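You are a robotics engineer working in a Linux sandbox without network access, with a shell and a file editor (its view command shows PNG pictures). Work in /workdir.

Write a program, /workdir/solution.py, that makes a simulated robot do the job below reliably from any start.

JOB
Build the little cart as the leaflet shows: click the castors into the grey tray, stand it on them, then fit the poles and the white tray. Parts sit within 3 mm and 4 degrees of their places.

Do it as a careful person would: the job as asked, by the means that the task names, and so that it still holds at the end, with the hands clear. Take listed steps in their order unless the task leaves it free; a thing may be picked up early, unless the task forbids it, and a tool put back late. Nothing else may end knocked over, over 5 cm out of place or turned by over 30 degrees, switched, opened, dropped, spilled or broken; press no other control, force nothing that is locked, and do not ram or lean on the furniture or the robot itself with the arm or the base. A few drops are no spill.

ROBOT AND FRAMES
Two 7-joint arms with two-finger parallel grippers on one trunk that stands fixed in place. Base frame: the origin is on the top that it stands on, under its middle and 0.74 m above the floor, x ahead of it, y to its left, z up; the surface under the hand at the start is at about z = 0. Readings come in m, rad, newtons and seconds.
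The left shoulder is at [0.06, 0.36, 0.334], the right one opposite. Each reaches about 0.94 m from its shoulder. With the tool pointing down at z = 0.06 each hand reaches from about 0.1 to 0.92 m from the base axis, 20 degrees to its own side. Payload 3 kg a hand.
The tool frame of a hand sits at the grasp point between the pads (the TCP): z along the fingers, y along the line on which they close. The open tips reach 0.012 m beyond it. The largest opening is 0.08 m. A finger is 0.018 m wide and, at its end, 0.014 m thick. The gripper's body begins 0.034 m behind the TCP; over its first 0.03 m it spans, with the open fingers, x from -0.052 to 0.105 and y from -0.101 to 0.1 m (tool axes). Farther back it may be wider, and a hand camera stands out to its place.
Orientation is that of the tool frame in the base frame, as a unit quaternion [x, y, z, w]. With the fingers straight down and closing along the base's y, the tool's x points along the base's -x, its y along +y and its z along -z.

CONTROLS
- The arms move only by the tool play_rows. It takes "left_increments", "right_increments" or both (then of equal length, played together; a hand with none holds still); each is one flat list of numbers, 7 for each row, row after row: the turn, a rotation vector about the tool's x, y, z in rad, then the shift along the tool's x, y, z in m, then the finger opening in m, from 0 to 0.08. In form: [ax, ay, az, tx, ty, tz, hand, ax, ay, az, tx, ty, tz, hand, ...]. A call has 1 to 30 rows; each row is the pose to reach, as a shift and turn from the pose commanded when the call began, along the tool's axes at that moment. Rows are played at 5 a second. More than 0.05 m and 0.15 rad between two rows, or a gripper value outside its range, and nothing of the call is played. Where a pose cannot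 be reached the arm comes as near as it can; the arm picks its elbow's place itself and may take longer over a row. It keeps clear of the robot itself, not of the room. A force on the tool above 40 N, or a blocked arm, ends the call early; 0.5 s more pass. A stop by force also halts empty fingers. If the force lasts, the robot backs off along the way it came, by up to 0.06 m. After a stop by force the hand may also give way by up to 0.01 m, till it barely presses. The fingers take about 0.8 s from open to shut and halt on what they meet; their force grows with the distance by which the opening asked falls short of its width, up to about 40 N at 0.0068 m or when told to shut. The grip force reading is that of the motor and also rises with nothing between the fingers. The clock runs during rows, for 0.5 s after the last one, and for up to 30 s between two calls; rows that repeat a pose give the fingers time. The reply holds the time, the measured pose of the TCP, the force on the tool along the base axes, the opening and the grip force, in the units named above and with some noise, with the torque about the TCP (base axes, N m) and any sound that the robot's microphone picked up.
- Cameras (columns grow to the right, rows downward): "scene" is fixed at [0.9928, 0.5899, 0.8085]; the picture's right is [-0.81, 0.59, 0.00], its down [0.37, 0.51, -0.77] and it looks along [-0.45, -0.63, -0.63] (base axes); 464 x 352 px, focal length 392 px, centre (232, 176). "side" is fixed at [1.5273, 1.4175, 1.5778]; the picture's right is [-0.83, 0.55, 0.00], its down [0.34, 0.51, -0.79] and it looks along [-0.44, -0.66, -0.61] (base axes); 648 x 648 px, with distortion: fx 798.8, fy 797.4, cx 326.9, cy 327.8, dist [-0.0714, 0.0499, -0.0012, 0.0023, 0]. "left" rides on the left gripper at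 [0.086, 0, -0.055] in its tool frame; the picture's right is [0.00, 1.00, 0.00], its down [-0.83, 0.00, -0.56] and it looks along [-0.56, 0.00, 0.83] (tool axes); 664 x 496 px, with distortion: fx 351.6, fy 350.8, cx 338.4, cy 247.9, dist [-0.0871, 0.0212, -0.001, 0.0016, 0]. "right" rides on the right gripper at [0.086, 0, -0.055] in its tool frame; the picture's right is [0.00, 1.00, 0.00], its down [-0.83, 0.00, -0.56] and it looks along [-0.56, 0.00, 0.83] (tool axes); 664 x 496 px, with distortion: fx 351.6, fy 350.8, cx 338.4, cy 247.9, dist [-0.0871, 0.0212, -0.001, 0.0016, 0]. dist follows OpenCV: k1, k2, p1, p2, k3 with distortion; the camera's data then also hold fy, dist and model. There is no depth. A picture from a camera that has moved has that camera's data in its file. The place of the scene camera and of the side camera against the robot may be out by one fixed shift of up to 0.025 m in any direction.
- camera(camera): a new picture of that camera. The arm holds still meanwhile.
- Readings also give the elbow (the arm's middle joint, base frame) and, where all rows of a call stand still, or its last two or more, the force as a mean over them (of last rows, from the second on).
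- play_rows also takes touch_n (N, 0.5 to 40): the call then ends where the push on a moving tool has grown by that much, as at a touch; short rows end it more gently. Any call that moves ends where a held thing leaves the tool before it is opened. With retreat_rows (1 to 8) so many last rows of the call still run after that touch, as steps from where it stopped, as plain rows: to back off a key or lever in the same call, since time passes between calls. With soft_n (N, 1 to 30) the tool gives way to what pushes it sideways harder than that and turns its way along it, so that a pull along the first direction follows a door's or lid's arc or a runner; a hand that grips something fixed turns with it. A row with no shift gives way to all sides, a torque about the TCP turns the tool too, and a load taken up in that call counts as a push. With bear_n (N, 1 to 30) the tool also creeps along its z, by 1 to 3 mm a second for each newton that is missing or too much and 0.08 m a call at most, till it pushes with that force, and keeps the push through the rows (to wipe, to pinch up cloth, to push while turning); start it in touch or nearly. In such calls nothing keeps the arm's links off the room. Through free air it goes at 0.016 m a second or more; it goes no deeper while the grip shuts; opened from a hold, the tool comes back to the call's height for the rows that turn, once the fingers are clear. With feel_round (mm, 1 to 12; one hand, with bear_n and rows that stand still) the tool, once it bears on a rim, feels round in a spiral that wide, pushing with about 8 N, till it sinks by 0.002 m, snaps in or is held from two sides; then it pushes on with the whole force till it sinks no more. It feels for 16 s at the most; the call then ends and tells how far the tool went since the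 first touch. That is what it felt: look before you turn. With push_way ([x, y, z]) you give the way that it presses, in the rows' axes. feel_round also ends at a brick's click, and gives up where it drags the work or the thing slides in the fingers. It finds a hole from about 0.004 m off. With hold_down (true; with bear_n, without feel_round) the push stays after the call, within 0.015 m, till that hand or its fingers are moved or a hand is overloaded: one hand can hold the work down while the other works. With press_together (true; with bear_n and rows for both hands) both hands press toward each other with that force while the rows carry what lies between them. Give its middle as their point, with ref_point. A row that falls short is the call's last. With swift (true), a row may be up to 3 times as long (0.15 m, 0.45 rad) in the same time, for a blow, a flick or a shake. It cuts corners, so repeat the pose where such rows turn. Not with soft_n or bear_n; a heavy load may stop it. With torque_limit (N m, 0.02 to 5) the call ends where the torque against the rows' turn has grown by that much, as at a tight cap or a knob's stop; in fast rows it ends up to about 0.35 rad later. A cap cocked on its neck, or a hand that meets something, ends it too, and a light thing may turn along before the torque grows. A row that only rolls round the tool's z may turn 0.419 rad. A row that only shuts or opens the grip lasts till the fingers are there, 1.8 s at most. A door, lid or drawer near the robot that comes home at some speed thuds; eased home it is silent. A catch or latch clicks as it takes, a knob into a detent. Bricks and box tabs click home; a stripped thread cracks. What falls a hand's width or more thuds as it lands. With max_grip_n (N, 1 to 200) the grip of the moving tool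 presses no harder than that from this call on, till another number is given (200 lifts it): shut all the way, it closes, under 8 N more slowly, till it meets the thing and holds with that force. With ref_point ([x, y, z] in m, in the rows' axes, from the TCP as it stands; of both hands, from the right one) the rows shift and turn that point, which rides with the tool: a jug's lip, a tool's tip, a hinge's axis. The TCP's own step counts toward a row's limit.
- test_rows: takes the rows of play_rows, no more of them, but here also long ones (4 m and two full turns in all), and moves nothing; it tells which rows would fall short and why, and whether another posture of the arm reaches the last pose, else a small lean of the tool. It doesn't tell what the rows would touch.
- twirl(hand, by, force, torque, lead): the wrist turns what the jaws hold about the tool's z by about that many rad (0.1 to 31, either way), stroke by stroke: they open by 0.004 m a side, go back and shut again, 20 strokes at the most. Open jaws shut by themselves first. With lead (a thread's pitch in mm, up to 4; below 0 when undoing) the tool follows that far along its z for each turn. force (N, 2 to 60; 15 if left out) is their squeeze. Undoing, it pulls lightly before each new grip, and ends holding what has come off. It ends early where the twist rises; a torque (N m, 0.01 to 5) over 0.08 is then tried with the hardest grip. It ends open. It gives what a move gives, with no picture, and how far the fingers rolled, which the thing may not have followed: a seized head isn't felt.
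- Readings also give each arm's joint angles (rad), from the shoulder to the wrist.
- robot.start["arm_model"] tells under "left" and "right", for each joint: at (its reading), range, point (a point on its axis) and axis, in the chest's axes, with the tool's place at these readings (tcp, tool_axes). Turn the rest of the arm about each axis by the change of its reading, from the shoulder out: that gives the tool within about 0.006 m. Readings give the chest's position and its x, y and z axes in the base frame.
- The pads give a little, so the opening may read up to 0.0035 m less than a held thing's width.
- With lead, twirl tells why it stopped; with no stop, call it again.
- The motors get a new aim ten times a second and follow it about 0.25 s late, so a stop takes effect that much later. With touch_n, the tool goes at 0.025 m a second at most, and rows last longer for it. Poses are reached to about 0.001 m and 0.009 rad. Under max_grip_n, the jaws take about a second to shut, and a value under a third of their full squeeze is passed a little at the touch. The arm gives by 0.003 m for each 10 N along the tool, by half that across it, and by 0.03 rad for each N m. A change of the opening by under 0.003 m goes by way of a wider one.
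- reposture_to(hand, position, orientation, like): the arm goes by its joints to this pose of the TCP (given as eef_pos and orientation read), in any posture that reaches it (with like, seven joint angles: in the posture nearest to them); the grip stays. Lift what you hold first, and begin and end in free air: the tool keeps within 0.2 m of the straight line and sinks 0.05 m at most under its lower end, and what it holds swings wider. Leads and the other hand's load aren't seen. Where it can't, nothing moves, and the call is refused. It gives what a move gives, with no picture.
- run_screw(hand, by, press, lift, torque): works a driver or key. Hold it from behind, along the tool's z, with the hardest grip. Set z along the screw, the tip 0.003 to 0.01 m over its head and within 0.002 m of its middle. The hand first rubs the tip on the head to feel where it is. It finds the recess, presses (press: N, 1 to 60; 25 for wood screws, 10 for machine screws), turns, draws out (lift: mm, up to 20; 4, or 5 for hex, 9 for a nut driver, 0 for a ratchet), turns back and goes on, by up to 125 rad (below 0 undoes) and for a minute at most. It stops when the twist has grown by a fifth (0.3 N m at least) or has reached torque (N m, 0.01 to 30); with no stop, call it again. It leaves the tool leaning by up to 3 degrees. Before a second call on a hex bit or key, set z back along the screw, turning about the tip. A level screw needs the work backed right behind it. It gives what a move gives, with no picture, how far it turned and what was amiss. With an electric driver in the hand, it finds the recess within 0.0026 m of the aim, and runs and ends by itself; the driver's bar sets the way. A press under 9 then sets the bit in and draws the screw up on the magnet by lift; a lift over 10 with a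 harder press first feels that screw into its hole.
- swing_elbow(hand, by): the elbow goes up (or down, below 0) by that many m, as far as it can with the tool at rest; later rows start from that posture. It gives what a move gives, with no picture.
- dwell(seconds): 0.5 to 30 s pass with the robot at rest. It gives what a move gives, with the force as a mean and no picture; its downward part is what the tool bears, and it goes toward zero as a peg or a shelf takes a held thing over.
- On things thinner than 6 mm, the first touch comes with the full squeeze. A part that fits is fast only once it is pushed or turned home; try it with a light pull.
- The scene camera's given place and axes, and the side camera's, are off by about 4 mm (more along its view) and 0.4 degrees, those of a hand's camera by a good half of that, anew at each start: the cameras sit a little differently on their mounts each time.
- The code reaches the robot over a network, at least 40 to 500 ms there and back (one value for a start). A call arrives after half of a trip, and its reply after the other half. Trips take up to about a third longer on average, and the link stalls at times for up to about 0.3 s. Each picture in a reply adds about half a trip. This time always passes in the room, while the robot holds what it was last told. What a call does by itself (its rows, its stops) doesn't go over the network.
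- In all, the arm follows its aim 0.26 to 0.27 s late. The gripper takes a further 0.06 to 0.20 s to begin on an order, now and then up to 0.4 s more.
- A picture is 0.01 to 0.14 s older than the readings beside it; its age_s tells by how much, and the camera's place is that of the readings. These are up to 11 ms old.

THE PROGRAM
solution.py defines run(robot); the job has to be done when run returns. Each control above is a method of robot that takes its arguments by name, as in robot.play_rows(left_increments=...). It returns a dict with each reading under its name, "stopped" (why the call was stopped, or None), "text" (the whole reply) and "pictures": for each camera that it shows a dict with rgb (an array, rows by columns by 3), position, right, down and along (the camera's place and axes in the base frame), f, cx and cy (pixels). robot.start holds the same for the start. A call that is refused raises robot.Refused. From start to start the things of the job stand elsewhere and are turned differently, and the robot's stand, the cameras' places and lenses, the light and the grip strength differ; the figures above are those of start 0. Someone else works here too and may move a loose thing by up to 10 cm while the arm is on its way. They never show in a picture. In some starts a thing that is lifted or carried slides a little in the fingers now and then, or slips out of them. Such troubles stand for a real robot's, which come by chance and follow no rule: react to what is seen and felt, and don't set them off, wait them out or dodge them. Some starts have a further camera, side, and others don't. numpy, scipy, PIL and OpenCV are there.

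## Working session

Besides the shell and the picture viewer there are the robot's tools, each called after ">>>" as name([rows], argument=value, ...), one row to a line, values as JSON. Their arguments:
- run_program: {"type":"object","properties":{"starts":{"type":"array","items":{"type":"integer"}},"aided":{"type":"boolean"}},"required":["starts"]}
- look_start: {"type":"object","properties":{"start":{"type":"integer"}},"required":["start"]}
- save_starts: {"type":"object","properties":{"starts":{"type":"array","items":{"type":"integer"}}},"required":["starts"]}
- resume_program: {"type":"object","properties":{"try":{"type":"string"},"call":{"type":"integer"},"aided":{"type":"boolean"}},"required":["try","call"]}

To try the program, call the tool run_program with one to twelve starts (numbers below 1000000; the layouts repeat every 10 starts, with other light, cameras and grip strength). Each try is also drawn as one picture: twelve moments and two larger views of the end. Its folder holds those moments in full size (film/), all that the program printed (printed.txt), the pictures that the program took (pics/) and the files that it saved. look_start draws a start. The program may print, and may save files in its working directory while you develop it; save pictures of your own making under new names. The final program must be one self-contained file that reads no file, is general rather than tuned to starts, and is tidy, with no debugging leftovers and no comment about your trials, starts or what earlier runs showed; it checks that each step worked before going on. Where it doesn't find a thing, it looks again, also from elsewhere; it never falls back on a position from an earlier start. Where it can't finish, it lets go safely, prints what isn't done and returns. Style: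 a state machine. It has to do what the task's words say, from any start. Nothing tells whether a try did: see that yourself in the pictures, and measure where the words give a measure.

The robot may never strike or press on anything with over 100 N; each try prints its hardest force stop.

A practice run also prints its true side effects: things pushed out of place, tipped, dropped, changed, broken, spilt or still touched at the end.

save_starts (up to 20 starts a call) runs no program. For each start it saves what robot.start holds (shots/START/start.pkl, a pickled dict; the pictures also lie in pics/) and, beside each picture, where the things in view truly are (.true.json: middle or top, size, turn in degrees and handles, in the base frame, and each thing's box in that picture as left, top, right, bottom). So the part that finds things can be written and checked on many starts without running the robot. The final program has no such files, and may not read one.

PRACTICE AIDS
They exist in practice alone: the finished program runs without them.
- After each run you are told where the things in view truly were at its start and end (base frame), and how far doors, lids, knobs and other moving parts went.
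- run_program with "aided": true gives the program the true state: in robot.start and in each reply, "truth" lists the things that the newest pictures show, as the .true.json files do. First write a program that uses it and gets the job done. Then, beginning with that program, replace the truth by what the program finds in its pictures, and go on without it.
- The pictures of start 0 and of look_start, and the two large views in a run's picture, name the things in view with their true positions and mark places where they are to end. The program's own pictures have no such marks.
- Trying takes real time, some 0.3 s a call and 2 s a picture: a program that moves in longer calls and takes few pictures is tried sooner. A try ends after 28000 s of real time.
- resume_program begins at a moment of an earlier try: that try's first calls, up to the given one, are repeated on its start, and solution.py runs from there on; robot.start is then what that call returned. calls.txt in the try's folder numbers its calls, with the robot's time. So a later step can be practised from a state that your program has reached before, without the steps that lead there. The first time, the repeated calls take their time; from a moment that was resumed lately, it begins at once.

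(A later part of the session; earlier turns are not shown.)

```bash
cd /workdir && cat src/c_pictures.py src/d_search.py
```

```text
# ---------------------------------------------------------------------------- pictures

# Tints are log(red / green) and log(blue / green), counted from white.
WOOD = np.array([0.21, -0.30])
RED = np.array([0.60, -0.10])


class Lens:
    """What is learnt about one hand camera: how it sits on its mount, and its colours."""

    def __init__(self):
        self.correction = np.eye(4)
        self.white = None
        self.table = None

    def learn_colours(self, pictures):
        """Take white from the open fingers, and the table's tint from the commonest one below."""
        shanks = [(0.0105, 0.0565 * side, -0.02) for side in (-1, 1)]
        self.white = np.median([p.read(p.colours, p.project(apply(p.tool, shanks))) for p in pictures], (0, 1))
        spots = np.array(list(itertools.product(np.arange(0.3, 0.7, 0.01), np.arange(-0.6, 0.5, 0.01), [0.0])))
        tints = np.vstack([p.read(p.tint, p.project(spots[p.shows(spots)])) for p in pictures])
        tints = tints[(np.linalg.norm(tints, axis=1) > 0.12) & (tints @ WOOD < 0.5 * WOOD @ WOOD)]
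        if len(tints) < 100:
            raise Trouble("the table top does not show")
        self.table = np.median(tints, 0)


class Picture:
    """One picture of a hand camera, with the solids of the robot and of the hand's load that block its view."""

    def __init__(self, data, lens, tool_pose, robot=(), load=()):
        self.lens, self.tool, self.robot, self.load = lens, tool_pose, robot, load
        self.rgb = data["rgb"].astype(np.float32)
        left, _, right = np.linalg.svd(np.column_stack([data["right"], data["down"], data["along"]]))
        self.given = pose(data["position"], left @ right)
        self.focal = np.array([data["f"], data.get("fy", data["f"])], float)
        self.centre = np.array([data["cx"], data["cy"]], float) - 0.5
        self.dist = np.array(data.get("dist", np.zeros(5)), float)
        self.size = np.array(self.rgb.shape[1::-1])
        self.smooth = cv2.GaussianBlur(self.rgb, (0, 0), 0.7)
        logs = np.log(self.smooth + 6)
        self.colours = np.dstack([logs[..., ::2] - logs[..., 1:2], logs.mean(-1)])

    @property
    def tint(self):
        return self.colours[..., :2] - self.lens.white[:2]

    def share_of(self, tint):
        """How far each pixel is on the way from white to this tint, from 0 to 1."""
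        return np.clip(self.tint @ (tint / (tint @ tint)), 0, 1).astype(np.float32)

    @property
    def frame(self):
        return self.given @ self.lens.correction

    @property
    def eye(self):
        return self.frame[:3, 3]

    def pixels(self, local):
        """Where points given in the camera's own frame show."""
        depth = np.maximum(local[..., 2], 1e-3)
        x, y = np.clip(local[..., 0] / depth, -2, 2), np.clip(local[..., 1] / depth, -2, 2)
        k1, k2, p1, p2, k3 = self.dist
        r2 = x * x + y * y
        radial = 1 + r2 * (k1 + r2 * (k2 + r2 * k3))
        bent = np.stack([x * radial + 2 * p1 * x * y + p2 * (r2 + 2 * x * x),
                         y * radial + p1 * (r2 + 2 * y * y) + 2 * p2 * x * y], -1)
        return np.where((local[..., 2] > 0.01)[..., None], bent * self.focal + self.centre, -1e3)

    def project(self, points):
        return self.pixels(apply(inverse(self.frame), points))

    def inside(self, pixels, margin=3):
        return ((pixels > margin) & (pixels < self.size - 1 - margin)).all(-1)

    def shows(self, points, screens=()):
        """Which points are in the picture and behind neither the robot, its load nor the given solids."""
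        shown = self.inside(self.project(points))
        for solids, grown in ((self.robot, 2 * MM), (self.load, MM), (screens, -0.5 * MM)):
            shown[shown] = ~hidden(solids, self.eye, points[shown], grown)
        return shown

    def of_the_load(self):
        """The same picture, for a look at what the hand holds."""
        twin = copy.copy(self)
        twin.load = ()
        return twin

    @staticmethod
    def read(image, pixels):
        flat = pixels.reshape(-1, 2).astype(np.float32)
        count = len(flat)
        flat = np.vstack([flat, np.zeros((256 - count % 256, 2), np.float32)]).reshape(-1, 256, 2)
        values = cv2.remap(image, flat, None, cv2.INTER_LINEAR, borderMode=cv2.BORDER_REPLICATE)
        return values.reshape(-1, *image.shape[2:])[:count].reshape(pixels.shape[:-1] + image.shape[2:])

    def step_across(self, pixels, normals, shades, reach):
        """Look along the normals for the step in colour that best matches each edge point.

        Returns how far out it lies, in pixels, and how strong it is.
        """
        far = np.ceil(2.5 * reach.max(initial=1.0)) + 1.5
        offsets = np.arange(-far, far + 0.1, 0.5)
        spots = pixels[:, None] + offsets[:, None] * normals[:, None]
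        along = normals[:, None, ::-1] * (1, -1)
        colours = sum(self.read(self.smooth, spots + k * along) for k in (-1, 0, 1)) / 3
        change = colours[:, 2:] - colours[:, :-2]
        level = colours.mean((1, 2))[:, None] + 25
        bright = change.mean(-1)
        tint = np.linalg.norm(change - bright[..., None], axis=-1)
        wanted = np.where(shades[:, None] * bright >= 0, np.abs(bright), 0)
        strength = np.hypot(wanted, 1.5 * tint) / level
        before, middle, after = strength[:, :-2], strength[:, 1:-1], strength[:, 2:]
        places = offsets[2:-2]
        merit = np.where((middle >= before) & (middle > after), np.sqrt(middle), 0)
        best = (merit * np.exp(-0.5 * (places / reach[:, None]) ** 2)).argmax(1)
        rows = np.arange(len(pixels))
        before, middle, after = before[rows, best], middle[rows, best], after[rows, best]
        fine = np.clip(0.25 * (before - after) / np.minimum(before - 2 * middle + after, -1e-6), -0.25, 0.25)
        return places[best] + fine, middle * (merit[rows, best] > 0)


class Sighting:
    """The edges of a model matched to one picture."""

    def __init__(self, picture, model, to_camera, within=0.0, screens=()):
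        self.picture = picture
        edges = model.seen_from(inverse(to_camera)[:3, 3])
        edges = edges[picture.shows(apply(picture.frame @ to_camera, edges[:, :3]), screens)]
        self.points = edges[:, :3]
        pixels = self.project(to_camera)
        tangents, outward = (picture.pixels(apply(to_camera, self.points + 0.1 * MM * edges[:, k:k + 3])) - pixels
                             for k in (3, 6))
        normals = unit(tangents)[:, ::-1] * (1, -1)
        self.normals = normals * np.where((normals * outward).sum(1) < 0, -1, 1)[:, None]
        self.reach = np.clip(within * picture.focal[0] / apply(to_camera, self.points)[:, 2], 1.0, 20.0)
        self.offsets, self.strengths = picture.step_across(pixels, self.normals, edges[:, 9], self.reach)
        self.targets = (pixels * self.normals).sum(1) + self.offsets
        self.weights = np.clip(self.strengths / 0.05, 0, 1)

    def project(self, to_camera):
        return self.picture.pixels(apply(to_camera, self.points))

    def misses(self, to_camera):
        return (self.project(to_camera) * self.normals).sum(1) - self.targets

    def agreeing(self):
        return (np.abs(self.offsets) < 1.0) * np.clip(self.strengths / 0.03, 0, 1)


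def adjust(views, to_camera, sigmas, spread, screens=()):
    """Find the values that lay the models' edges on those of the pictures.

    views lists (picture, model); to_camera(values, k) is the model's pose in the camera of
    view k; sigmas is the scatter expected of each value, and spread how far an edge may lie
    from its place at first.  Returns the values and the sightings at them.
    """
    sigmas = np.array(sigmas, float)
    values = np.zeros(len(sigmas))
    nudges = np.eye(len(sigmas)) * 1e-5

    def sight(within):
        return [Sighting(picture, model, to_camera(values, k), within, screens)
                for k, (picture, model) in enumerate(views)]

    for within in [spread, *np.geomspace(spread, 0.0004, 2 + int(np.log(spread / 0.0004) / 0.5)), 0.0]:
        sightings = sight(within)

        def misses(at):
            return np.concatenate([s.misses(to_camera(at, k)) for k, s in enumerate(sightings)])

        miss = misses(values)
        slopes = np.column_stack([(misses(values + nudge) - miss) / 1e-5 for nudge in nudges])
        trust = np.concatenate([s.weights for s in sightings]) * 0.25
        reach = np.concatenate([s.reach for s in sightings])
        step = np.zeros(len(sigmas))
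        for _ in range(5):
            weights = trust / (1 + ((miss + slopes @ step) / (0.5 * reach)) ** 2) ** 2
            weighted = slopes.T * weights
            step = -np.linalg.solve(weighted @ slopes + np.diag(sigmas ** -2), weighted @ miss + values / sigmas ** 2)
        values = values + step
    return values, sight(0.0)


def support(sightings):
    """The share of the edge points in view that lie on an edge of the picture."""
    agreeing = np.concatenate([s.agreeing() for s in sightings])
    return float(agreeing.sum() / max(len(agreeing), 40))


FLAT = (0.02, 0.02, 0.0003, 0.001, 0.001, 0.1)
IN_A_HOLE = (0.002, 0.002, 0.001, 0.02, 0.02, 0.1)
NEAR = (0.003, 0.003, 0.003, 0.05, 0.05, 0.05)
IN_HAND = (0.004, 0.004, 0.004, 0.08, 0.08, 0.08)
FREE = (0.02, 0.02, 0.02, 0.2, 0.2, 0.2)


def fit(model, guess, pictures, sigmas=FREE, spread=0.005, screens=()):
    """The pose near the guess at which the model matches the pictures, and its support."""
    starts = [inverse(picture.frame) @ guess for picture in pictures]
    values, sightings = adjust([(picture, model) for picture in pictures], lambda v, k: starts[k] @ twist(v),
                               sigmas, spread, screens)
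    return guess @ twist(values), support(sightings)


def calibrate(lens, pictures, model, guess):
    """Correct the camera's seat on its mount from views of one tray from several sides."""
    starts = [inverse(picture.given) @ guess for picture in pictures]
    before = inverse(lens.correction)
    values, sightings = adjust([(picture, model) for picture in pictures],
                               lambda v, k: twist(v[:6]) @ before @ starts[k] @ twist(v[6:]),
                               (0.003,) * 3 + (0.005,) * 3 + FLAT, 0.006)
    lens.correction = inverse(twist(values[:6]) @ before)
    return guess @ twist(values[6:]), support(sightings)


# --------------------------------------------------------------------------- searching

CELL = 0.004
CELLS = np.dstack(np.meshgrid(np.arange(0.1, 0.9, CELL), np.arange(-0.85, 0.75, CELL), indexing="ij"))


def from_above(pictures, height, measure, screens=()):
    """For each picture, the measure at the cells of a level plane; masked where they are hidden."""
    points = np.dstack([CELLS, np.full(CELLS.shape[:2], height)])
    return np.ma.array([p.read(measure(p), p.project(points)) for p in pictures],
                       mask=[~p.shows(points, screens) for p in pictures])


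def tablelike(picture):
    return picture.share_of(picture.lens.table)


def woodlike(picture):
    return picture.share_of(WOOD)


def plasticlike(picture):
    return 1 - np.maximum(tablelike(picture), woodlike(picture))


def rectangles(image, half, count):
    """The poses of the best few rectangles that are bright within and dark all round."""
    reach = int((np.hypot(*half) + 0.03) / CELL)
    spots = np.dstack(np.mgrid[-reach:reach + 1, -reach:reach + 1]) * CELL
    yaws, scores = np.arange(0, 180, 4), []
    for yaw in yaws:
        beyond = (np.abs(spots @ turn(Z, yaw)[:2, :2]) - half).max(-1)
        within, around = (beyond < 0) * (1 + 2.0 * (beyond > -0.02)), (beyond > 0) & (beyond < 0.02)
        scores.append(cv2.filter2D(image, -1, within / within.sum() - around / around.sum()))
    best, found = np.max(scores, 0), []
    for _ in range(count):
        cell = np.unravel_index(best.argmax(), best.shape)
        found.append(pose([*CELLS[cell], 0], turn(Z, yaws[np.argmax(scores, 0)[cell]])))
        best[np.linalg.norm(CELLS - CELLS[cell], axis=-1) < 0.12] = -1
    return found


def search(model, pictures, measure, height, half, stances):
    """Find a thing with a rectangular outline at this height that stands in one of the stances."""
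    image = from_above(pictures, height, measure).mean(0).filled(0.3).astype(np.float32)
    fits = [fit(model, spot @ stance, pictures, FLAT, 0.01) for spot in rectangles(image, half, 3) for stance in stances]
    return max(fits, key=lambda found: found[1])


def paints_in(picture, around, screens):
    """How much better than its surroundings each pixel near a point matches each of a castor's paints."""
    red = np.clip((picture.tint[..., 0] - 0.3) / 0.15, 0, 1)
    plastic = np.clip(2 * plasticlike(picture) - 0.5, 0, 1) * (1 - red)
    level = picture.colours[..., 2]
    patch = around + np.array(list(itertools.product(np.arange(-0.06, 0.06, 0.002), repeat=2))) @ picture.frame.T[:2, :3]
    pixels, open_to_view = picture.project(patch), picture.shows(patch, screens)
    own = pixels[open_to_view & (np.linalg.norm(patch - around, axis=1) < 0.028)]
    levels = picture.read(level, own)[picture.read(plastic, own) > 0.5]
    light = np.clip((level - np.percentile(levels if len(levels) else level, 90) + 0.75) / 0.35, 0, 1)
    paints = 2 * np.dstack([plastic * (1 - light), plastic * light - 3 * red, plastic, red]).astype(np.float32) - 1
    beside = pixels[open_to_view & (np.linalg.norm(patch - around, axis=1) > 0.04)]
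    paints -= (picture.read(paints, beside) + 1).clip(0).sum(0) / max(2 * len(beside), 1)
    for pixel in pixels[~open_to_view].astype(int):
        cv2.circle(paints, tuple(pixel), 4, (0, 0, 0, 0), -1)
    return paints


def castor_likeness(rotations, centres, views):
    """How well castors at these poses match the colours of the pictures; 1 at best."""
    points, normals, kinds = CASTOR_PAINT[:, :3], CASTOR_PAINT[:, 3:6], CASTOR_PAINT[:, 6].astype(int)
    total = 0
    for picture, paints in views:
        eyes = np.einsum("fij,fi->fj", rotations, picture.eye - centres)[:, None]
        facing = np.maximum(unit(eyes)[:, 0] @ normals.T, 0)
        facing[:, kinds >= 2] *= ~HOOD.hides(eyes, points[kinds >= 2])
        facing[:, kinds == 1] *= ~TAB.hides(eyes, points[kinds == 1], 1.5 * MM)
        pixels = picture.project(points @ rotations.transpose(0, 2, 1) + centres[:, None])
        total += (picture.read(paints, pixels)[:, np.arange(len(kinds)), kinds] * facing).sum(1) / facing.sum(1)
    return total / len(views)


def locate_castor(near, pictures, screens=()):
    """The pose of a castor that lies anyhow near a point, and how sure that is.

    Poses from all round climb toward a better match of colours; the best are fitted to the edges.
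    """
    views = [(picture, paints_in(picture, near, screens)) for picture in pictures]
    random = np.random.default_rng(0)
    rotations = Rotation.from_quat(random.normal(size=(1500, 4))).as_matrix()
    centres = near + random.normal(size=(1500, 3)) * (0.006, 0.006, 0.002)
    scores = castor_likeness(rotations, centres, views)
    for survivors, size in zip(np.geomspace(700, 6, 50).astype(int), np.geomspace(1, 0.25, 50)):
        count = max(survivors, 120)
        kept = np.resize(np.argsort(-scores)[:survivors], count)
        rotations, centres, scores = rotations[kept], centres[kept], scores[kept]
        turned = rotations @ Rotation.from_rotvec(random.normal(size=(count, 3)) * 0.2 * size).as_matrix()
        turned[random.random(count) < 0.1] *= (-1, -1, 1)
        moved = centres + random.normal(size=(count, 3)) * 0.004 * size
        tried = castor_likeness(turned, moved, views)
        better = tried > scores
        rotations[better], centres[better], scores[better] = turned[better], moved[better], tried[better]
    fits = [fit(CASTOR, pose(centres[k], rotations[k]), pictures, FREE, 0.002, screens) for k in np.argsort(-scores)[:4]]
    return max(fits, key=lambda f: f[1] + castor_likeness(f[0][None, :3, :3], f[0][None, :3, 3], views)[0])


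def table_top(pictures):
    """The cells that belong to the table, what stands on it included."""
    green = (from_above(pictures, 0.0, tablelike).mean(0).filled(0) > 0.6).astype(np.uint8)
    green = cv2.morphologyEx(green, cv2.MORPH_OPEN, np.ones((4, 4)))
    count, labels, sizes, _ = cv2.connectedComponentsWithStats(green)
    large = np.isin(labels, [k for k in range(1, count) if sizes[k, cv2.CC_STAT_AREA] * CELL ** 2 > 0.01])
    if not large.any():
        raise Trouble("the table top does not show")
    return cv2.fillConvexPoly(np.zeros_like(green), cv2.convexHull(cv2.findNonZero(large.astype(np.uint8))), 1)


def unexplained(pictures, table, solids):
    """The patches of the table that are covered by something other than these solids, as lists of places."""
    points, layers = np.dstack([CELLS, np.full(CELLS.shape[:2], WHEEL_RADIUS)]), []
    table = cv2.erode(table, np.ones((5, 5))).astype(np.float32)
    grown = [Solid(solid.frame, solid.half + 0.004, solid.is_rod) for solid in solids]
    for p in pictures:
        behind = p.eye + (points - p.eye) * p.eye[2] / (p.eye[2] - WHEEL_RADIUS)
        shown = p.read(table, (behind[..., 1::-1] - CELLS[0, 0, ::-1]) / CELL) > 0.9
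        shown[shown] = p.shows(behind[shown], grown)
        layers.append(np.ma.array(1 - p.read(tablelike(p), p.project(points)), mask=~shown))
    covered = (np.ma.array(layers).mean(0).filled(0) > 0.55).astype(np.uint8)
    count, labels = cv2.connectedComponents(cv2.morphologyEx(covered, cv2.MORPH_OPEN, np.ones((3, 3))))
    return [CELLS[labels == k] for k in range(1, count) if (labels == k).sum() * CELL ** 2 > 0.0002]
```

```bash
cd /workdir && cat src/e_arms.py src/f_scene.py
```

```text
# -------------------------------------------------------------------------------- arms

class Chain:
    """The joints of one arm, to foresee what it reaches and where its links will be."""

    # Balls that cover the forearm: from the wrist's middle, along the forearm and along the wrist's axis.
    FOREARM = np.array([(-0.37, 0), (-0.31, 0), (-0.25, 0), (-0.19, 0.03), (-0.13, 0.06), (-0.065, 0.075),
                        (0, 0.08), (0, 0.035), (0, -0.005)])
    RADIUS = 0.065

    def __init__(self, model, chest, tool_pose):
        self.at = np.array(model["at"])
        self.low, self.high = np.array(model["range"]).T + [[0.06], [-0.06]]
        self.points = apply(chest, model["point"])
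        self.axes = unit(np.array(model["axis"]) @ chest[:3, :3].T)
        self.tool = tool_pose

    def forward(self, joints):
        frame, points, directions = np.eye(4), [], []
        for point, axis, change in zip(self.points, self.axes, joints - self.at):
            points.append(frame[:3, :3] @ point + frame[:3, 3])
            directions.append(frame[:3, :3] @ axis)
            rotation = cv2.Rodrigues(axis * change)[0]
            frame = frame @ pose(point - rotation @ point, rotation)
        return frame @ self.tool, np.array(points), np.array(directions)

    def follow(self, poses, joints):
        """The joint angles at the end of a path and the forearm's places along it, or None."""
        places = []
        for target in poses:
            for _ in range(12):
                frame, points, directions = self.forward(joints)
                miss = np.r_[target[:3, 3] - frame[:3, 3], 0.3 * rotation_vector(target[:3, :3] @ frame[:3, :3].T)]
                if miss @ miss < 0.002 ** 2:
                    break
                freedom = np.clip(np.minimum(joints - self.low, self.high - joints) / 0.3, 0.15, 1)
                slopes = np.vstack([np.cross(directions, frame[:3, 3] - points).T, 0.3 * directions.T]) * freedom
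                step = freedom * (slopes.T @ np.linalg.solve(slopes @ slopes.T + 2e-4 * np.eye(6), miss))
                joints = np.clip(joints + step / max(1.0, np.abs(step).max() / 0.3), self.low, self.high)
            else:
                return None
            places.append(points[4] + self.FOREARM @ directions[4:6])
        return joints, np.array(places)

    def swings(self, joints):
        """Postures with the tool at rest and the elbow ever farther to either side, and the forearm's places up to each."""
        def toward(side, joints, places):
            for step in range(12):
                _, points, directions = self.forward(joints)
                free = np.linalg.svd(np.vstack([np.cross(directions, frame[:3, 3] - points).T, directions.T]))[2][-1]
                sideways = unit(np.cross(points[4] - points[1], points[3] - points[1]))
                speed = free[:3] @ np.cross(directions[:3], points[3] - points[:3]) @ sideways
                followed = self.follow([frame], joints + side * free * np.clip(0.015 / speed, -0.3, 0.3))
                if followed is None:
                    return
                joints, places = followed[0], places + [followed[1]]
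                if step % 3 == 2:
                    yield joints, np.array(places)

        frame = self.forward(joints)[0]
        return filter(None, itertools.chain(*itertools.zip_longest(toward(1, joints, []), toward(-1, joints, []))))

    def links(self, joints):
        _, points, directions = self.forward(joints)
        spine = np.vstack([points[1:4], points[4] + self.FOREARM[[0, 2, 4, 6]] @ directions[4:6]]) / MM
        wrist = (points[4] + np.outer((-0.055, 0.13), directions[5])) / MM
        return [rod(a, b, self.RADIUS / MM) for a, b in (*zip(spine, spine[1:]), wrist)]


HAND_SKIN = skin_of(HAND_SOLIDS, 0.012)


def hand_points(opening, load=()):
    """Points on the hand, its fingers and its load, in the tool's frame."""
    return np.vstack([HAND_SKIN, skin_of(finger_solids(opening), 0.006)] + [solid.skin(0.014)[0] for solid in load])


def camera_pose(position, yaw, pitch):
    """The tool pose that puts the hand's camera at this position."""
    frame = tool(position, yaw, pitch)
    return shifted(frame, -frame[:3, :3] @ CAMERA_AT)


# A route is a path, and the joint angles at the end.  It may go on with a swing of the elbow
# to another posture and a descent.
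Route = namedtuple("Route", "path joints posture descent", defaults=(None, None))


class Router:
    """Finds ways among the solids for an arm and for some points that ride on its tool."""

    MARGIN = 0.025

    def __init__(self, arm, points, solids):
        self.chain, self.points = arm.chain, points
        self.solids = solids + arm.other.solids + arm.other.placed(arm.other.load)

    def room(self, poses):
        return clearance(self.solids, np.array([apply(frame, self.points) for frame in poses]), 0.03)

    def forearm_clear(self, places):
        return clearance(self.solids, places, 0.1) > Chain.RADIUS + 0.01

    def follow(self, path, joints, watched):
        """The joint angles after a path, if the forearm is clear at the watched poses; else None."""
        followed = self.chain.follow(path, joints)
        return followed[0] if followed and self.forearm_clear(followed[1][watched:]) else None

    def direct(self, start, joints, target, then):
        """The lowest way up, across and down to the target, after which the further poses are reached."""
        spin = wrapped(yaw_of(target) - yaw_of(start))
        for extra_turn in (0.0, -360.0 * np.sign(spin)):
            if self.follow(glide(start, target, 0.1, 30, extra_turn) + then, joints, -1 - len(then)) is None:
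                continue
            end_margin = min(0.008, self.room([start]), self.room([target])) - 0.002
            for height in np.arange(max(start[2, 3], target[2, 3]), 0.56, 0.025):
                lifted, above = (shifted(end, (height - end[2, 3]) * Z) for end in (start, target))
                rise, across = glide(start, lifted, 0.02, 7), glide(lifted, above, 0.03, 6, extra_turn)
                descent = glide(above, target, 0.015, 7)
                if self.room(across) < self.MARGIN:
                    continue
                if self.room(rise + descent) < end_margin or self.follow(rise + across[::3] + descent, joints, -1) is None:
                    break
                reached = self.follow(rise + across + descent + then, joints, len(rise))
                if reached is not None:
                    return Route(rise + across + descent, reached)
        return None

    def route(self, start, joints, target, then=()):
        """A direct way, or else one that comes down from above with the elbow swung aside; or None."""
        direct = self.direct(start, joints, target, list(then))
        if direct or target[2, 3] > 0.25:
            return direct
        above = shifted(target, max(0.1, 0.25 - target[2, 3]) * Z)
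        descent = glide(above, target, 0.015, 7)
        first = self.room(descent) > min(0.008, self.room([target])) - 0.002 and self.direct(start, joints, above, [])
        for posture, places in self.chain.swings(first.joints) if first else ():
            reached = self.follow(descent + list(then), posture, 0) if self.forearm_clear(places) else None
            if reached is not None:
                return Route(first.path, reached, posture, descent)
        return None


class Rig:
    """The robot and its newest readings."""

    def __init__(self, robot):
        self.robot, self.reading = robot, robot.start
        self.left, self.right = Arm(self, "left"), Arm(self, "right")

    def call(self, control, **arguments):
        try:
            self.reading = getattr(self.robot, control)(**arguments)
        except self.robot.Refused as refusal:
            raise Trouble(f"{control} was refused: {refusal}") from refusal
        return self.reading


class Arm:
    """One arm with its gripper and its camera.  Its load is a list of solids in the tool's frame."""

    def __init__(self, rig, side):
        self.rig, self.side = rig, side
        self.sign = 1 if side == "left" else -1
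        self.lens = Lens()
        self.opening = 0.08
        self.bias = np.zeros(3)
        self.load = []
        self.heard_click = False
        self.aim = self.tool
        start = rig.robot.start
        chest = pose(start["chest position"], np.array(start["chest axes"]).T)
        self.chain = Chain(start["arm_model"][side], chest, self.tool)

    def read(self, name):
        return np.array(self.rig.reading[f"{self.side}_{name}"], float)

    @property
    def other(self):
        return self.rig.right if self is self.rig.left else self.rig.left

    @property
    def tool(self):
        return pose(self.read("eef_pos") + self.bias, Rotation.from_quat(self.read("orientation")).as_matrix())

    @property
    def width(self):
        return float(self.read("grip_width"))

    @property
    def joints(self):
        return self.read("joint angles")

    @property
    def solids(self):
        return self.placed(HAND_SOLIDS + finger_solids(self.width)) + self.chain.links(self.joints)

    def placed(self, solids):
        return [solid.moved(self.tool) for solid in solids]

    def look(self):
        """Take a picture.  The camera's place also tells the small bias of the tool's reading."""
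        data = self.rig.robot.camera(camera=self.side)["pictures"][self.side]
        change = np.array(data["position"]) - apply(self.tool, CAMERA_AT)
        self.bias, self.aim = self.bias + change, shifted(self.aim, change)
        return Picture(data, self.lens, self.tool, self.placed(finger_solids(self.width)) + self.other.solids,
                       self.placed(self.load) + self.other.placed(self.other.load))

    def play(self, poses, **options):
        """Go through the poses; returns why the arm stopped early, or None.

        Rows count from the commanded pose, which is not reported.  The aim keeps track of it
        and is drawn a little toward the measured pose after each call.
        """
        while poses:
            start, rows = self.aim, []
            for target in poses[:30]:
                change = inverse(start) @ target
                rows.append([*rotation_vector(change[:3, :3]), *change[:3, 3], self.opening])
                if np.linalg.norm(rows[-1][:3]) > 2.8:
                    break
            reply = self.rig.call("play_rows", **{f"{self.side}_increments": np.ravel(rows).tolist()}, **options)
            self.heard_click |= "snap" in reply["text"] or "click" in reply["text"]
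            end, poses = poses[len(rows) - 1], poses[len(rows):]
            miss = inverse(end) @ self.tool
            miss = np.r_[miss[:3, 3], rotation_vector(miss[:3, :3])]
            if "on the row's line" in (reply["stopped"] or "") and gap_between(start, end)[1] < 1:
                way = unit(end[:3, 3] - start[:3, 3])
                self.aim = shifted(end, way * (way @ (self.tool[:3, 3] - end[:3, 3])))
                return reply["stopped"]
            if reply["stopped"] or "bear_n" in options:
                self.aim = self.tool
                return reply["stopped"]
            if np.linalg.norm(miss[:3]) > 0.012 or np.linalg.norm(miss[3:]) > 0.06:
                self.aim = end
                return "it fell short"
            self.aim = end @ twist(0.3 * miss)
        return None

    def run(self, poses, **options):
        stopped = self.play(poses, **options)
        if stopped:
            raise Trouble(f"the {self.side} arm stopped: {stopped}")

    def move(self, target, step=0.03, **options):
        self.run(glide(self.aim, target, step, 6), **options)

    def shift(self, way, step=0.03, **options):
        self.move(shifted(self.aim, way), step, **options)

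    def feel(self, target, force, step=0.005):
        """Move toward the target until something is touched; tells whether something was."""
        stopped = self.play(glide(self.aim, target, step, 2), touch_n=force)
        if stopped and "force" not in stopped:
            raise Trouble(f"the {self.side} arm stopped: {stopped}")
        return bool(stopped)

    def grip(self, opening, **options):
        self.opening = opening
        self.play([self.aim] * 3, **options)
        return self.width

    def try_travel(self, target, solids, then=()):
        """Go to the target if there is a clear way; tells whether there was."""
        route = Router(self, hand_points(max(self.opening, self.width), self.load), solids).route(
            self.aim, self.joints, target, then)
        if route is None:
            return False
        self.run(route.path)
        if route.descent:
            self.rig.call("reposture_to", hand=self.side, position=(self.aim[:3, 3] - self.bias).tolist(),
                          orientation=Rotation.from_matrix(self.aim[:3, :3]).as_quat().tolist(), like=route.posture.tolist())
            print("  swing", route.posture, self.joints)
            self.aim = self.tool
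            self.run(route.descent)
        print("  joints miss", np.abs(self.chain.follow(list(then[::-1]) + [target], route.joints)[0] - self.joints).max().round(2))
        return True

    def travel(self, target, solids, then=()):
        if not self.try_travel(target, solids, then):
            raise Trouble(f"the {self.side} arm has no clear way")

    def raise_elbow(self):
        self.rig.call("swing_elbow", hand=self.side, by=0.3)


# ------------------------------------------------------------------------------- scene

SURE = 0.5
HALF_TURN = pose(rotation=turn(Z, 180))
BELLY_UP = pose(rotation=turn(X, 180))
CART_HEIGHT = 0.089
TOP_ABOVE_CART = POLE_LENGTH - SOCKET_DEPTH - WHITE_SOCKET_DEPTH + WHITE_HEIGHT
TRAY_HALF = (0.140, 0.095)
TABLE = box((-1000, 2000), (-2000, 2000), (-1000, 0))
UNKNOWN = box((0, 800), (-800, 600), (-1000, 200))
STRAY = Model([rod((0, 0, -21), (0, 0, 32), 36)], [np.zeros((0, 10))])


class Thing:
    """A thing of the job.  It may ride on a carrier: another thing, or an arm."""

    def __init__(self, kind, model, frame=np.eye(4), carrier=None):
        self.kind, self.model = kind, model
        self.put(frame, carrier)

    def put(self, frame, carrier):
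        self.carrier = carrier
        self.local = inverse(self.base) @ frame

    @property
    def base(self):
        if self.carrier is None:
            return np.eye(4)
        return self.carrier.tool if isinstance(self.carrier, Arm) else self.carrier.frame

    @property
    def frame(self):
        return self.base @ self.local

    @property
    def centre(self):
        return self.frame[:3, 3]

    @property
    def solids(self):
        return self.model.at(self.frame)

    @property
    def holder(self):
        """The arm that bears it, or None."""
        return self.carrier.holder if isinstance(self.carrier, Thing) else self.carrier


def wall_at(y):
    return box((-1000, 2000), (-2000, y / MM - 5), (0, 2000))


def leaflet_wedge(patch):
    """The leaflet as a slab that leans back from the front edge of its patch on the table."""
    corners = cv2.approxPolyDP(cv2.convexHull(patch.astype(np.float32)), 0.006, True)[:, 0]
    sides = [(a, b) for a, b in zip(corners, np.roll(corners, 1, 0))]
    a, b = max(sides, key=lambda side: abs(side[0][1] - side[1][1]) + 3 * (side[0][0] + side[1][0]))
    yaw = np.clip(wrapped(heading(b - a) - 90, 180), -30, 30)
    local = patch @ turn(Z, yaw)[:2, :2]
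    low, high = local.min(0), local.max(0)
    foot = pose(rotation=turn(Z, yaw)) @ pose([high[0], (low[1] + high[1]) / 2, 0], turn(Y, -24))
    return Solid(foot @ pose([-0.1, 0, 0.15]), [0.1, max((high[1] - low[1]) / 2, 0.21) + 0.01, 0.15])


class Scene:
    """What is known of the table and of the things on it."""

    def __init__(self):
        self.grey = Thing("grey tray", GREY_BELLY_UP, pose(rotation=turn(Z, 90)) @ BELLY_UP)
        self.white = Thing("white tray", WHITE_UPRIGHT)
        self.board = Thing("board", BOARD)
        self.things, self.unknown = [], [UNKNOWN]
        self.table = np.zeros(CELLS.shape[:2], np.uint8)
        self.wall = wall_at(-0.68)
        self.leaflet = leaflet_wedge(np.array([[0.33, -0.33], [0.33, 0.27], [0.3, 0.0]]))

    def on(self, carrier, kind=None):
        return [thing for thing in self.things if thing.carrier is carrier and kind in (None, thing.kind)]

    def whole(self, thing):
        """The solids of a thing and of all that rides on it."""
        return thing.solids + [solid for rider in self.on(thing) for solid in self.whole(rider)]

    def riding(self, thing):
        """The solids that are carried along with a thing in a hand."""
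        return [solid for rider in self.on(thing) if rider.holder for solid in rider.solids]

    def screens(self, *left_out):
        return [solid for thing in self.things if not thing.holder and thing not in left_out for solid in thing.solids]

    def obstacles(self, *left_out):
        return [TABLE, self.wall, self.leaflet] + self.unknown + self.screens(*left_out)

    @property
    def upright(self):
        return self.grey.model is GREY_UPRIGHT

    def confirm(self, thing, pictures, sigmas=FLAT, spreads=(0.004, 0.012)):
        """Fit a thing near its known pose and keep the result, if the pictures bear it out."""
        screens = self.screens(thing) + self.riding(thing)
        best, share = thing.frame, 0.0
        for spread in spreads:
            frame, share_now = fit(thing.model, thing.frame, pictures, sigmas, spread, screens)
            if share_now > share:
                best, share = frame, share_now
            if share > 0.7:
                break
        if share > SURE:
            thing.put(best, thing.carrier)
        return share > SURE

    def update(self, pictures):
        """Take stock from pictures of the whole table.  What is in a hand or clicked in is kept."""
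        self.things = [thing for thing in self.things if thing.holder or thing.carrier is self.grey]
        self.table |= table_top(pictures)
        self.wall = wall_at(CELLS[self.table > 0][:, 1].min())
        self.find_board(pictures)
        self.find_trays(pictures)
        self.find_the_rest(pictures)
        self.unknown = []

    def find(self, thing, frame, pictures):
        """Enter a tray or the board at this pose, if the pictures bear it out."""
        if thing is not self.board and frame[:3, 0] @ thing.frame[:3, 0] < 0:
            frame = frame @ HALF_TURN
        thing.put(frame, None)
        if not self.confirm(thing, pictures):
            raise Trouble(f"the {thing.kind} is not found")
        self.things = [other for other in self.things if other is not thing] + [thing]

    def find_board(self, pictures):
        self.find(self.board, search(BOARD, pictures, woodlike, 0.009, (0.155, 0.095), (pose(), HALF_TURN))[0], pictures)
        parts = [Thing("pole", POLE, self.board.frame @ seat, self.board) for seat in BOARD_POLE_SEATS]
        parts += [Thing("castor", CASTOR, self.board.frame @ seat, self.board) for seat in BOARD_CASTOR_SEATS]
        self.things += parts
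        for part in parts:
            if not self.confirm(part, pictures, IN_A_HOLE, (0.003,)):
                self.things.remove(part)

    def find_trays(self, pictures):
        def best(*choices):
            found = [(search(model, pictures, plasticlike, stance[2, 3] + rim, TRAY_HALF, [stance]), model)
                     for model, stance, rim in choices]
            (frame, _), model = max(found, key=lambda result: result[0][1])
            return frame, model

        grey, white = self.grey, self.white
        if not white.holder:
            heights = [WHITE_HEIGHT] + [CART_HEIGHT + TOP_ABOVE_CART] * (len(self.on(grey, "pole")) == 4)
            self.find(white, best(*[(WHITE_UPRIGHT, pose(height * Z), 0) for height in heights])[0], pictures)
            if white.centre[2] > CART_HEIGHT:
                grey.put(shifted(white.frame, -TOP_ABOVE_CART * Z), None)
                self.things.append(grey)
                white.put(white.frame, grey)
                return
        if not grey.holder:
            stances = [(GREY_BELLY_UP, BELLY_UP, -GREY_BELLY)]
            if len(self.on(grey, "castor")) == 4:
                stances.append((GREY_UPRIGHT, pose(CART_HEIGHT * Z), GREY_RIM))
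            frame, grey.model = best(*stances)
            self.find(grey, frame, pictures)
            for pole in self.on(grey, "pole"):
                if not self.confirm(pole, pictures, IN_A_HOLE, (0.003,)):
                    self.things.remove(pole)

    def find_the_rest(self, pictures):
        """Enter the leaflet, and whatever lies loose on the table."""
        for patch in unexplained(pictures, self.table, self.screens()):
            middle, spans = patch.mean(0), np.ptp(patch, axis=0)
            if spans[1] > 0.25 or len(patch) * CELL ** 2 > 0.008:
                self.leaflet = leaflet_wedge(patch)
            else:
                self.things.append(Thing("stray", STRAY, pose([*middle, WHEEL_RADIUS])))

    def clear_spots(self, radius, near, left_out, step):
        """Places on the table with this much room round them, the nearest to a point first."""
        inland = cv2.distanceTransform(np.pad(self.table, 1), cv2.DIST_L2, 3)[1:-1, 1:-1] * CELL
        spots = CELLS[::step, ::step][inland[::step, ::step] > max(radius, 0.06)]
        points = np.column_stack([spots, np.full(len(spots), 0.005)])
        room = np.min([solid.distance(points) for solid in self.obstacles(*left_out) if solid is not TABLE], axis=0)
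        return sorted(spots[room > radius], key=lambda spot: np.linalg.norm(spot - near[:2]))
```

```bash
cd /workdir && cat src/g_planning.py
```

```text
# ---------------------------------------------------------------------------- planning

# A grasp is the tool's pose in the frame of a part.  A seat is a pose of the part on a
# carrier (None for the table or the air), how deep it goes in, and the force that tells it is home.
Grasp = namedtuple("Grasp", "frame opening width cost")
Seat = namedtuple("Seat", "carrier local depth force cost", defaults=(0.0, 3.0, 0.0))
Plan = namedtuple("Plan", "grasp seat")

HOVER = 0.025
LIFT = 0.045


def seat_frame(seat):
    return seat.local if seat.carrier is None else seat.carrier.frame @ seat.local


def spun(frame, step):
    """The pose turned about the vertical through its origin, all the way round."""
    return [pose(frame[:3, 3], turn(Z, yaw) @ frame[:3, :3]) for yaw in range(0, 360, step)]


def castor_grasps():
    """By the faces of the wheel from all round; where room is short, askew or by the tread."""
    grasps = []
    for angle, side in itertools.product(range(-170, 181, 10), (0, 180)):
        by_faces = pose(rotation=turn(Y, angle) @ turn(Z, side))
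        grasps += [Grasp(by_faces @ pose(0.005 * Z), 0.056, WHEEL_WIDTH, 0.0),
                   Grasp(by_faces @ pose(-0.002 * Z), 0.056, WHEEL_WIDTH, 0.3),
                   Grasp(by_faces @ pose(-0.006 * Z), 0.044, WHEEL_WIDTH, 1.0)]
        if 60 <= angle <= 120:
            grasps += [Grasp(by_faces @ pose(-0.003 * Z, turn(Z, skew)), 0.064, 0.045, 3.0) for skew in (-20, 20)]
        if abs(angle) <= 90:
            by_tread = pose(rotation=turn(X, angle) @ turn(Z, side + 90)) @ pose(-0.005 * Z)
            grasps.append(Grasp(by_tread, 0.068, 0.0445, 2.0))
    return grasps


def pole_grasps():
    """Near one end: from beyond the end, or aslant as for a pole that lies."""
    grasps = []
    for end, spin in itertools.product((0, 180), range(0, 360, 30)):
        near_end = pose(rotation=turn(Y, end) @ turn(Z, spin)) @ pose((POLE_LENGTH / 2 - 0.026) * Z)
        grasps.append(Grasp(near_end @ pose(rotation=DOWN), 0.036, 2 * POLE_RADIUS, 0.0))
        for angle, side in itertools.product((60, 75, 90), (0, 180)):
            aslant = near_end @ pose(rotation=turn(Y, angle) @ DOWN @ turn(Z, side)) @ pose(-0.0075 * Z)
            grasps.append(Grasp(aslant, 0.03, 2 * POLE_RADIUS, 1.0))
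    return grasps


def rib_grasps():
    """A tray that lies belly up, by one of its ribs."""
    return [Grasp(pose([along, side * RIB_Y, -GREY_HEIGHT - 0.0015], turn(Z, yaw)), 0.03, 0.004, 30 * abs(along))
            for along, side, yaw in itertools.product((0, -0.008, 0.008), (-1, 1), (0, 180))]


def wall_grasps(rim):
    """A tray by the middle of a long wall, from its open side."""
    return [Grasp(pose([0, side * WALL_Y, rim - 0.006], turn(Z, yaw) @ DOWN), 0.036, 0.0035, 0.0)
            for side, yaw in itertools.product((-1, 1), (0, 180))]


class Planner:
    """Chooses a grasp and a seat for a part so that the hand has room at both and gets there.

    The seats come in tiers.  The first holds those where the part is to end; from a seat of a
    later tier it has to be taken anew, for a seat of an earlier one.
    """

    MOST_ROUTES = 40

    def __init__(self, scene, arm, part, grasps, tiers, most_tilt):
        self.arm, self.tiers, self.most_tilt = arm, tiers, most_tilt
        self.own = [solid.moved(inverse(part.frame)) for solid in scene.whole(part)]
        self.around = scene.obstacles(part, *scene.on(part))
        self.hands = {}
        self.grasps = [g for g in grasps if clearance(self.own, apply(g.frame, self.hand(g)), 0.01) > 0.0005]
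        self.tables = []

    def hand(self, grasp):
        if grasp.opening not in self.hands:
            self.hands[grasp.opening] = hand_points(grasp.opening)
        return self.hands[grasp.opening]

    def strain(self, grasp, frame):
        """A cost that grows as the open hand leans or gets less room, with the part at this pose."""
        frame = frame @ grasp.frame
        if -frame[2, 2] < np.cos(np.radians(self.most_tilt)):
            return np.inf
        room = clearance(self.around, apply(frame, self.hand(grasp)), 0.014)
        return np.inf if room < 0.0015 else ((0.014 - room) / 0.009) ** 2 + (tilt(frame) / 45) ** 2

    def table(self, tier):
        """For the seats of a tier: the strains by seat and grasp, and the cost of going on from each seat."""
        while len(self.tables) <= tier:
            seats = self.tiers[len(self.tables)]
            strains = np.array([[self.strain(grasp, frame) for grasp in self.grasps] for frame in map(seat_frame, seats)])
            strains = strains.reshape(len(seats), len(self.grasps))
            onward = np.array([seat.cost for seat in seats], float)
            if self.tables:
                ends = np.vstack([earlier + cost[:, None] for earlier, cost in self.tables]).min(0, initial=np.inf)
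                onward += 2 + (strains + ends + [grasp.cost for grasp in self.grasps]).min(1, initial=np.inf)
            self.tables.append((strains, onward))
        return self.tables[tier]

    def approach(self, start, grasp):
        """The tool's pose and the joint angles once the part is lifted, or None if the arm does not get to it."""
        arm = self.arm
        if start is None:
            return arm.aim, arm.joints
        above = shifted(start @ grasp.frame, LIFT * Z)
        route = Router(arm, self.hand(grasp), self.around).route(arm.aim, arm.joints, above, [start @ grasp.frame, above])
        return route and (above, route.joints)

    def carries(self, lifted, joints, grasp, seat):
        there = seat_frame(seat) @ grasp.frame
        load = hand_points(grasp.width, [solid.moved(inverse(grasp.frame)) for solid in self.own])
        return Router(self.arm, load, self.around).route(lifted, joints, shifted(there, (seat.depth + HOVER) * Z), [there])

    def options(self, tier, start, held):
        """The pairs of grasp and seat in a tier that leave the hand room, the cheapest first."""
        seats = self.tiers[tier]
        first = [0.0] if held else [grasp.cost + self.strain(grasp, start) for grasp in self.grasps]
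        if not seats or np.isinf(first).all():
            return []
        if held:
            grasps, picks = [held], self.arm.aim[None]
            onward = self.table(tier)[1] if tier else np.array([seat.cost for seat in seats])
            costs = np.array([[self.strain(held, seat_frame(seat))] for seat in seats])
        else:
            grasps, picks = self.grasps, start @ np.array([grasp.frame for grasp in self.grasps])
            strains, onward = self.table(tier)
            costs = strains + first
        puts = np.array([seat_frame(seat) for seat in seats])[:, None] @ np.array([grasp.frame for grasp in grasps])
        turns = np.abs(wrapped(yaw_of(picks) - yaw_of(self.arm.aim))) + np.abs(wrapped(yaw_of(puts) - yaw_of(picks)))
        costs = costs + onward[:, None] + turns / 900
        order = np.argsort(costs, axis=None)[:np.isfinite(costs).sum()]
        return [Plan(grasps[g], seats[s]) for s, g in zip(*np.unravel_index(order, costs.shape))]

    def choose(self, start=None, held=None, tiers=None):
        """The best plan for the part, which lies at a start pose or is held by a grasp; or None."""
        approaches = {}
        for tier in range(len(self.tiers) if tiers is None else tiers):
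            refused, dead_ends = set(), set()
            for grasp, seat in self.options(tier, start, held):
                way = grasp.frame[:3, :3].round(2).tobytes()
                if way not in approaches:
                    approaches[way] = self.approach(start, grasp)
                if not approaches[way] or (way, id(seat)) in refused or id(seat) in dead_ends:
                    continue
                if not self.carries(*approaches[way], grasp, seat):
                    refused.add((way, id(seat)))
                elif tier and not self.choose(seat_frame(seat), tiers=tier):
                    dead_ends.add(id(seat))
                else:
                    return Plan(grasp, seat)
                if len(refused) + 4 * len(dead_ends) > self.MOST_ROUTES:
                    break
        return None
```

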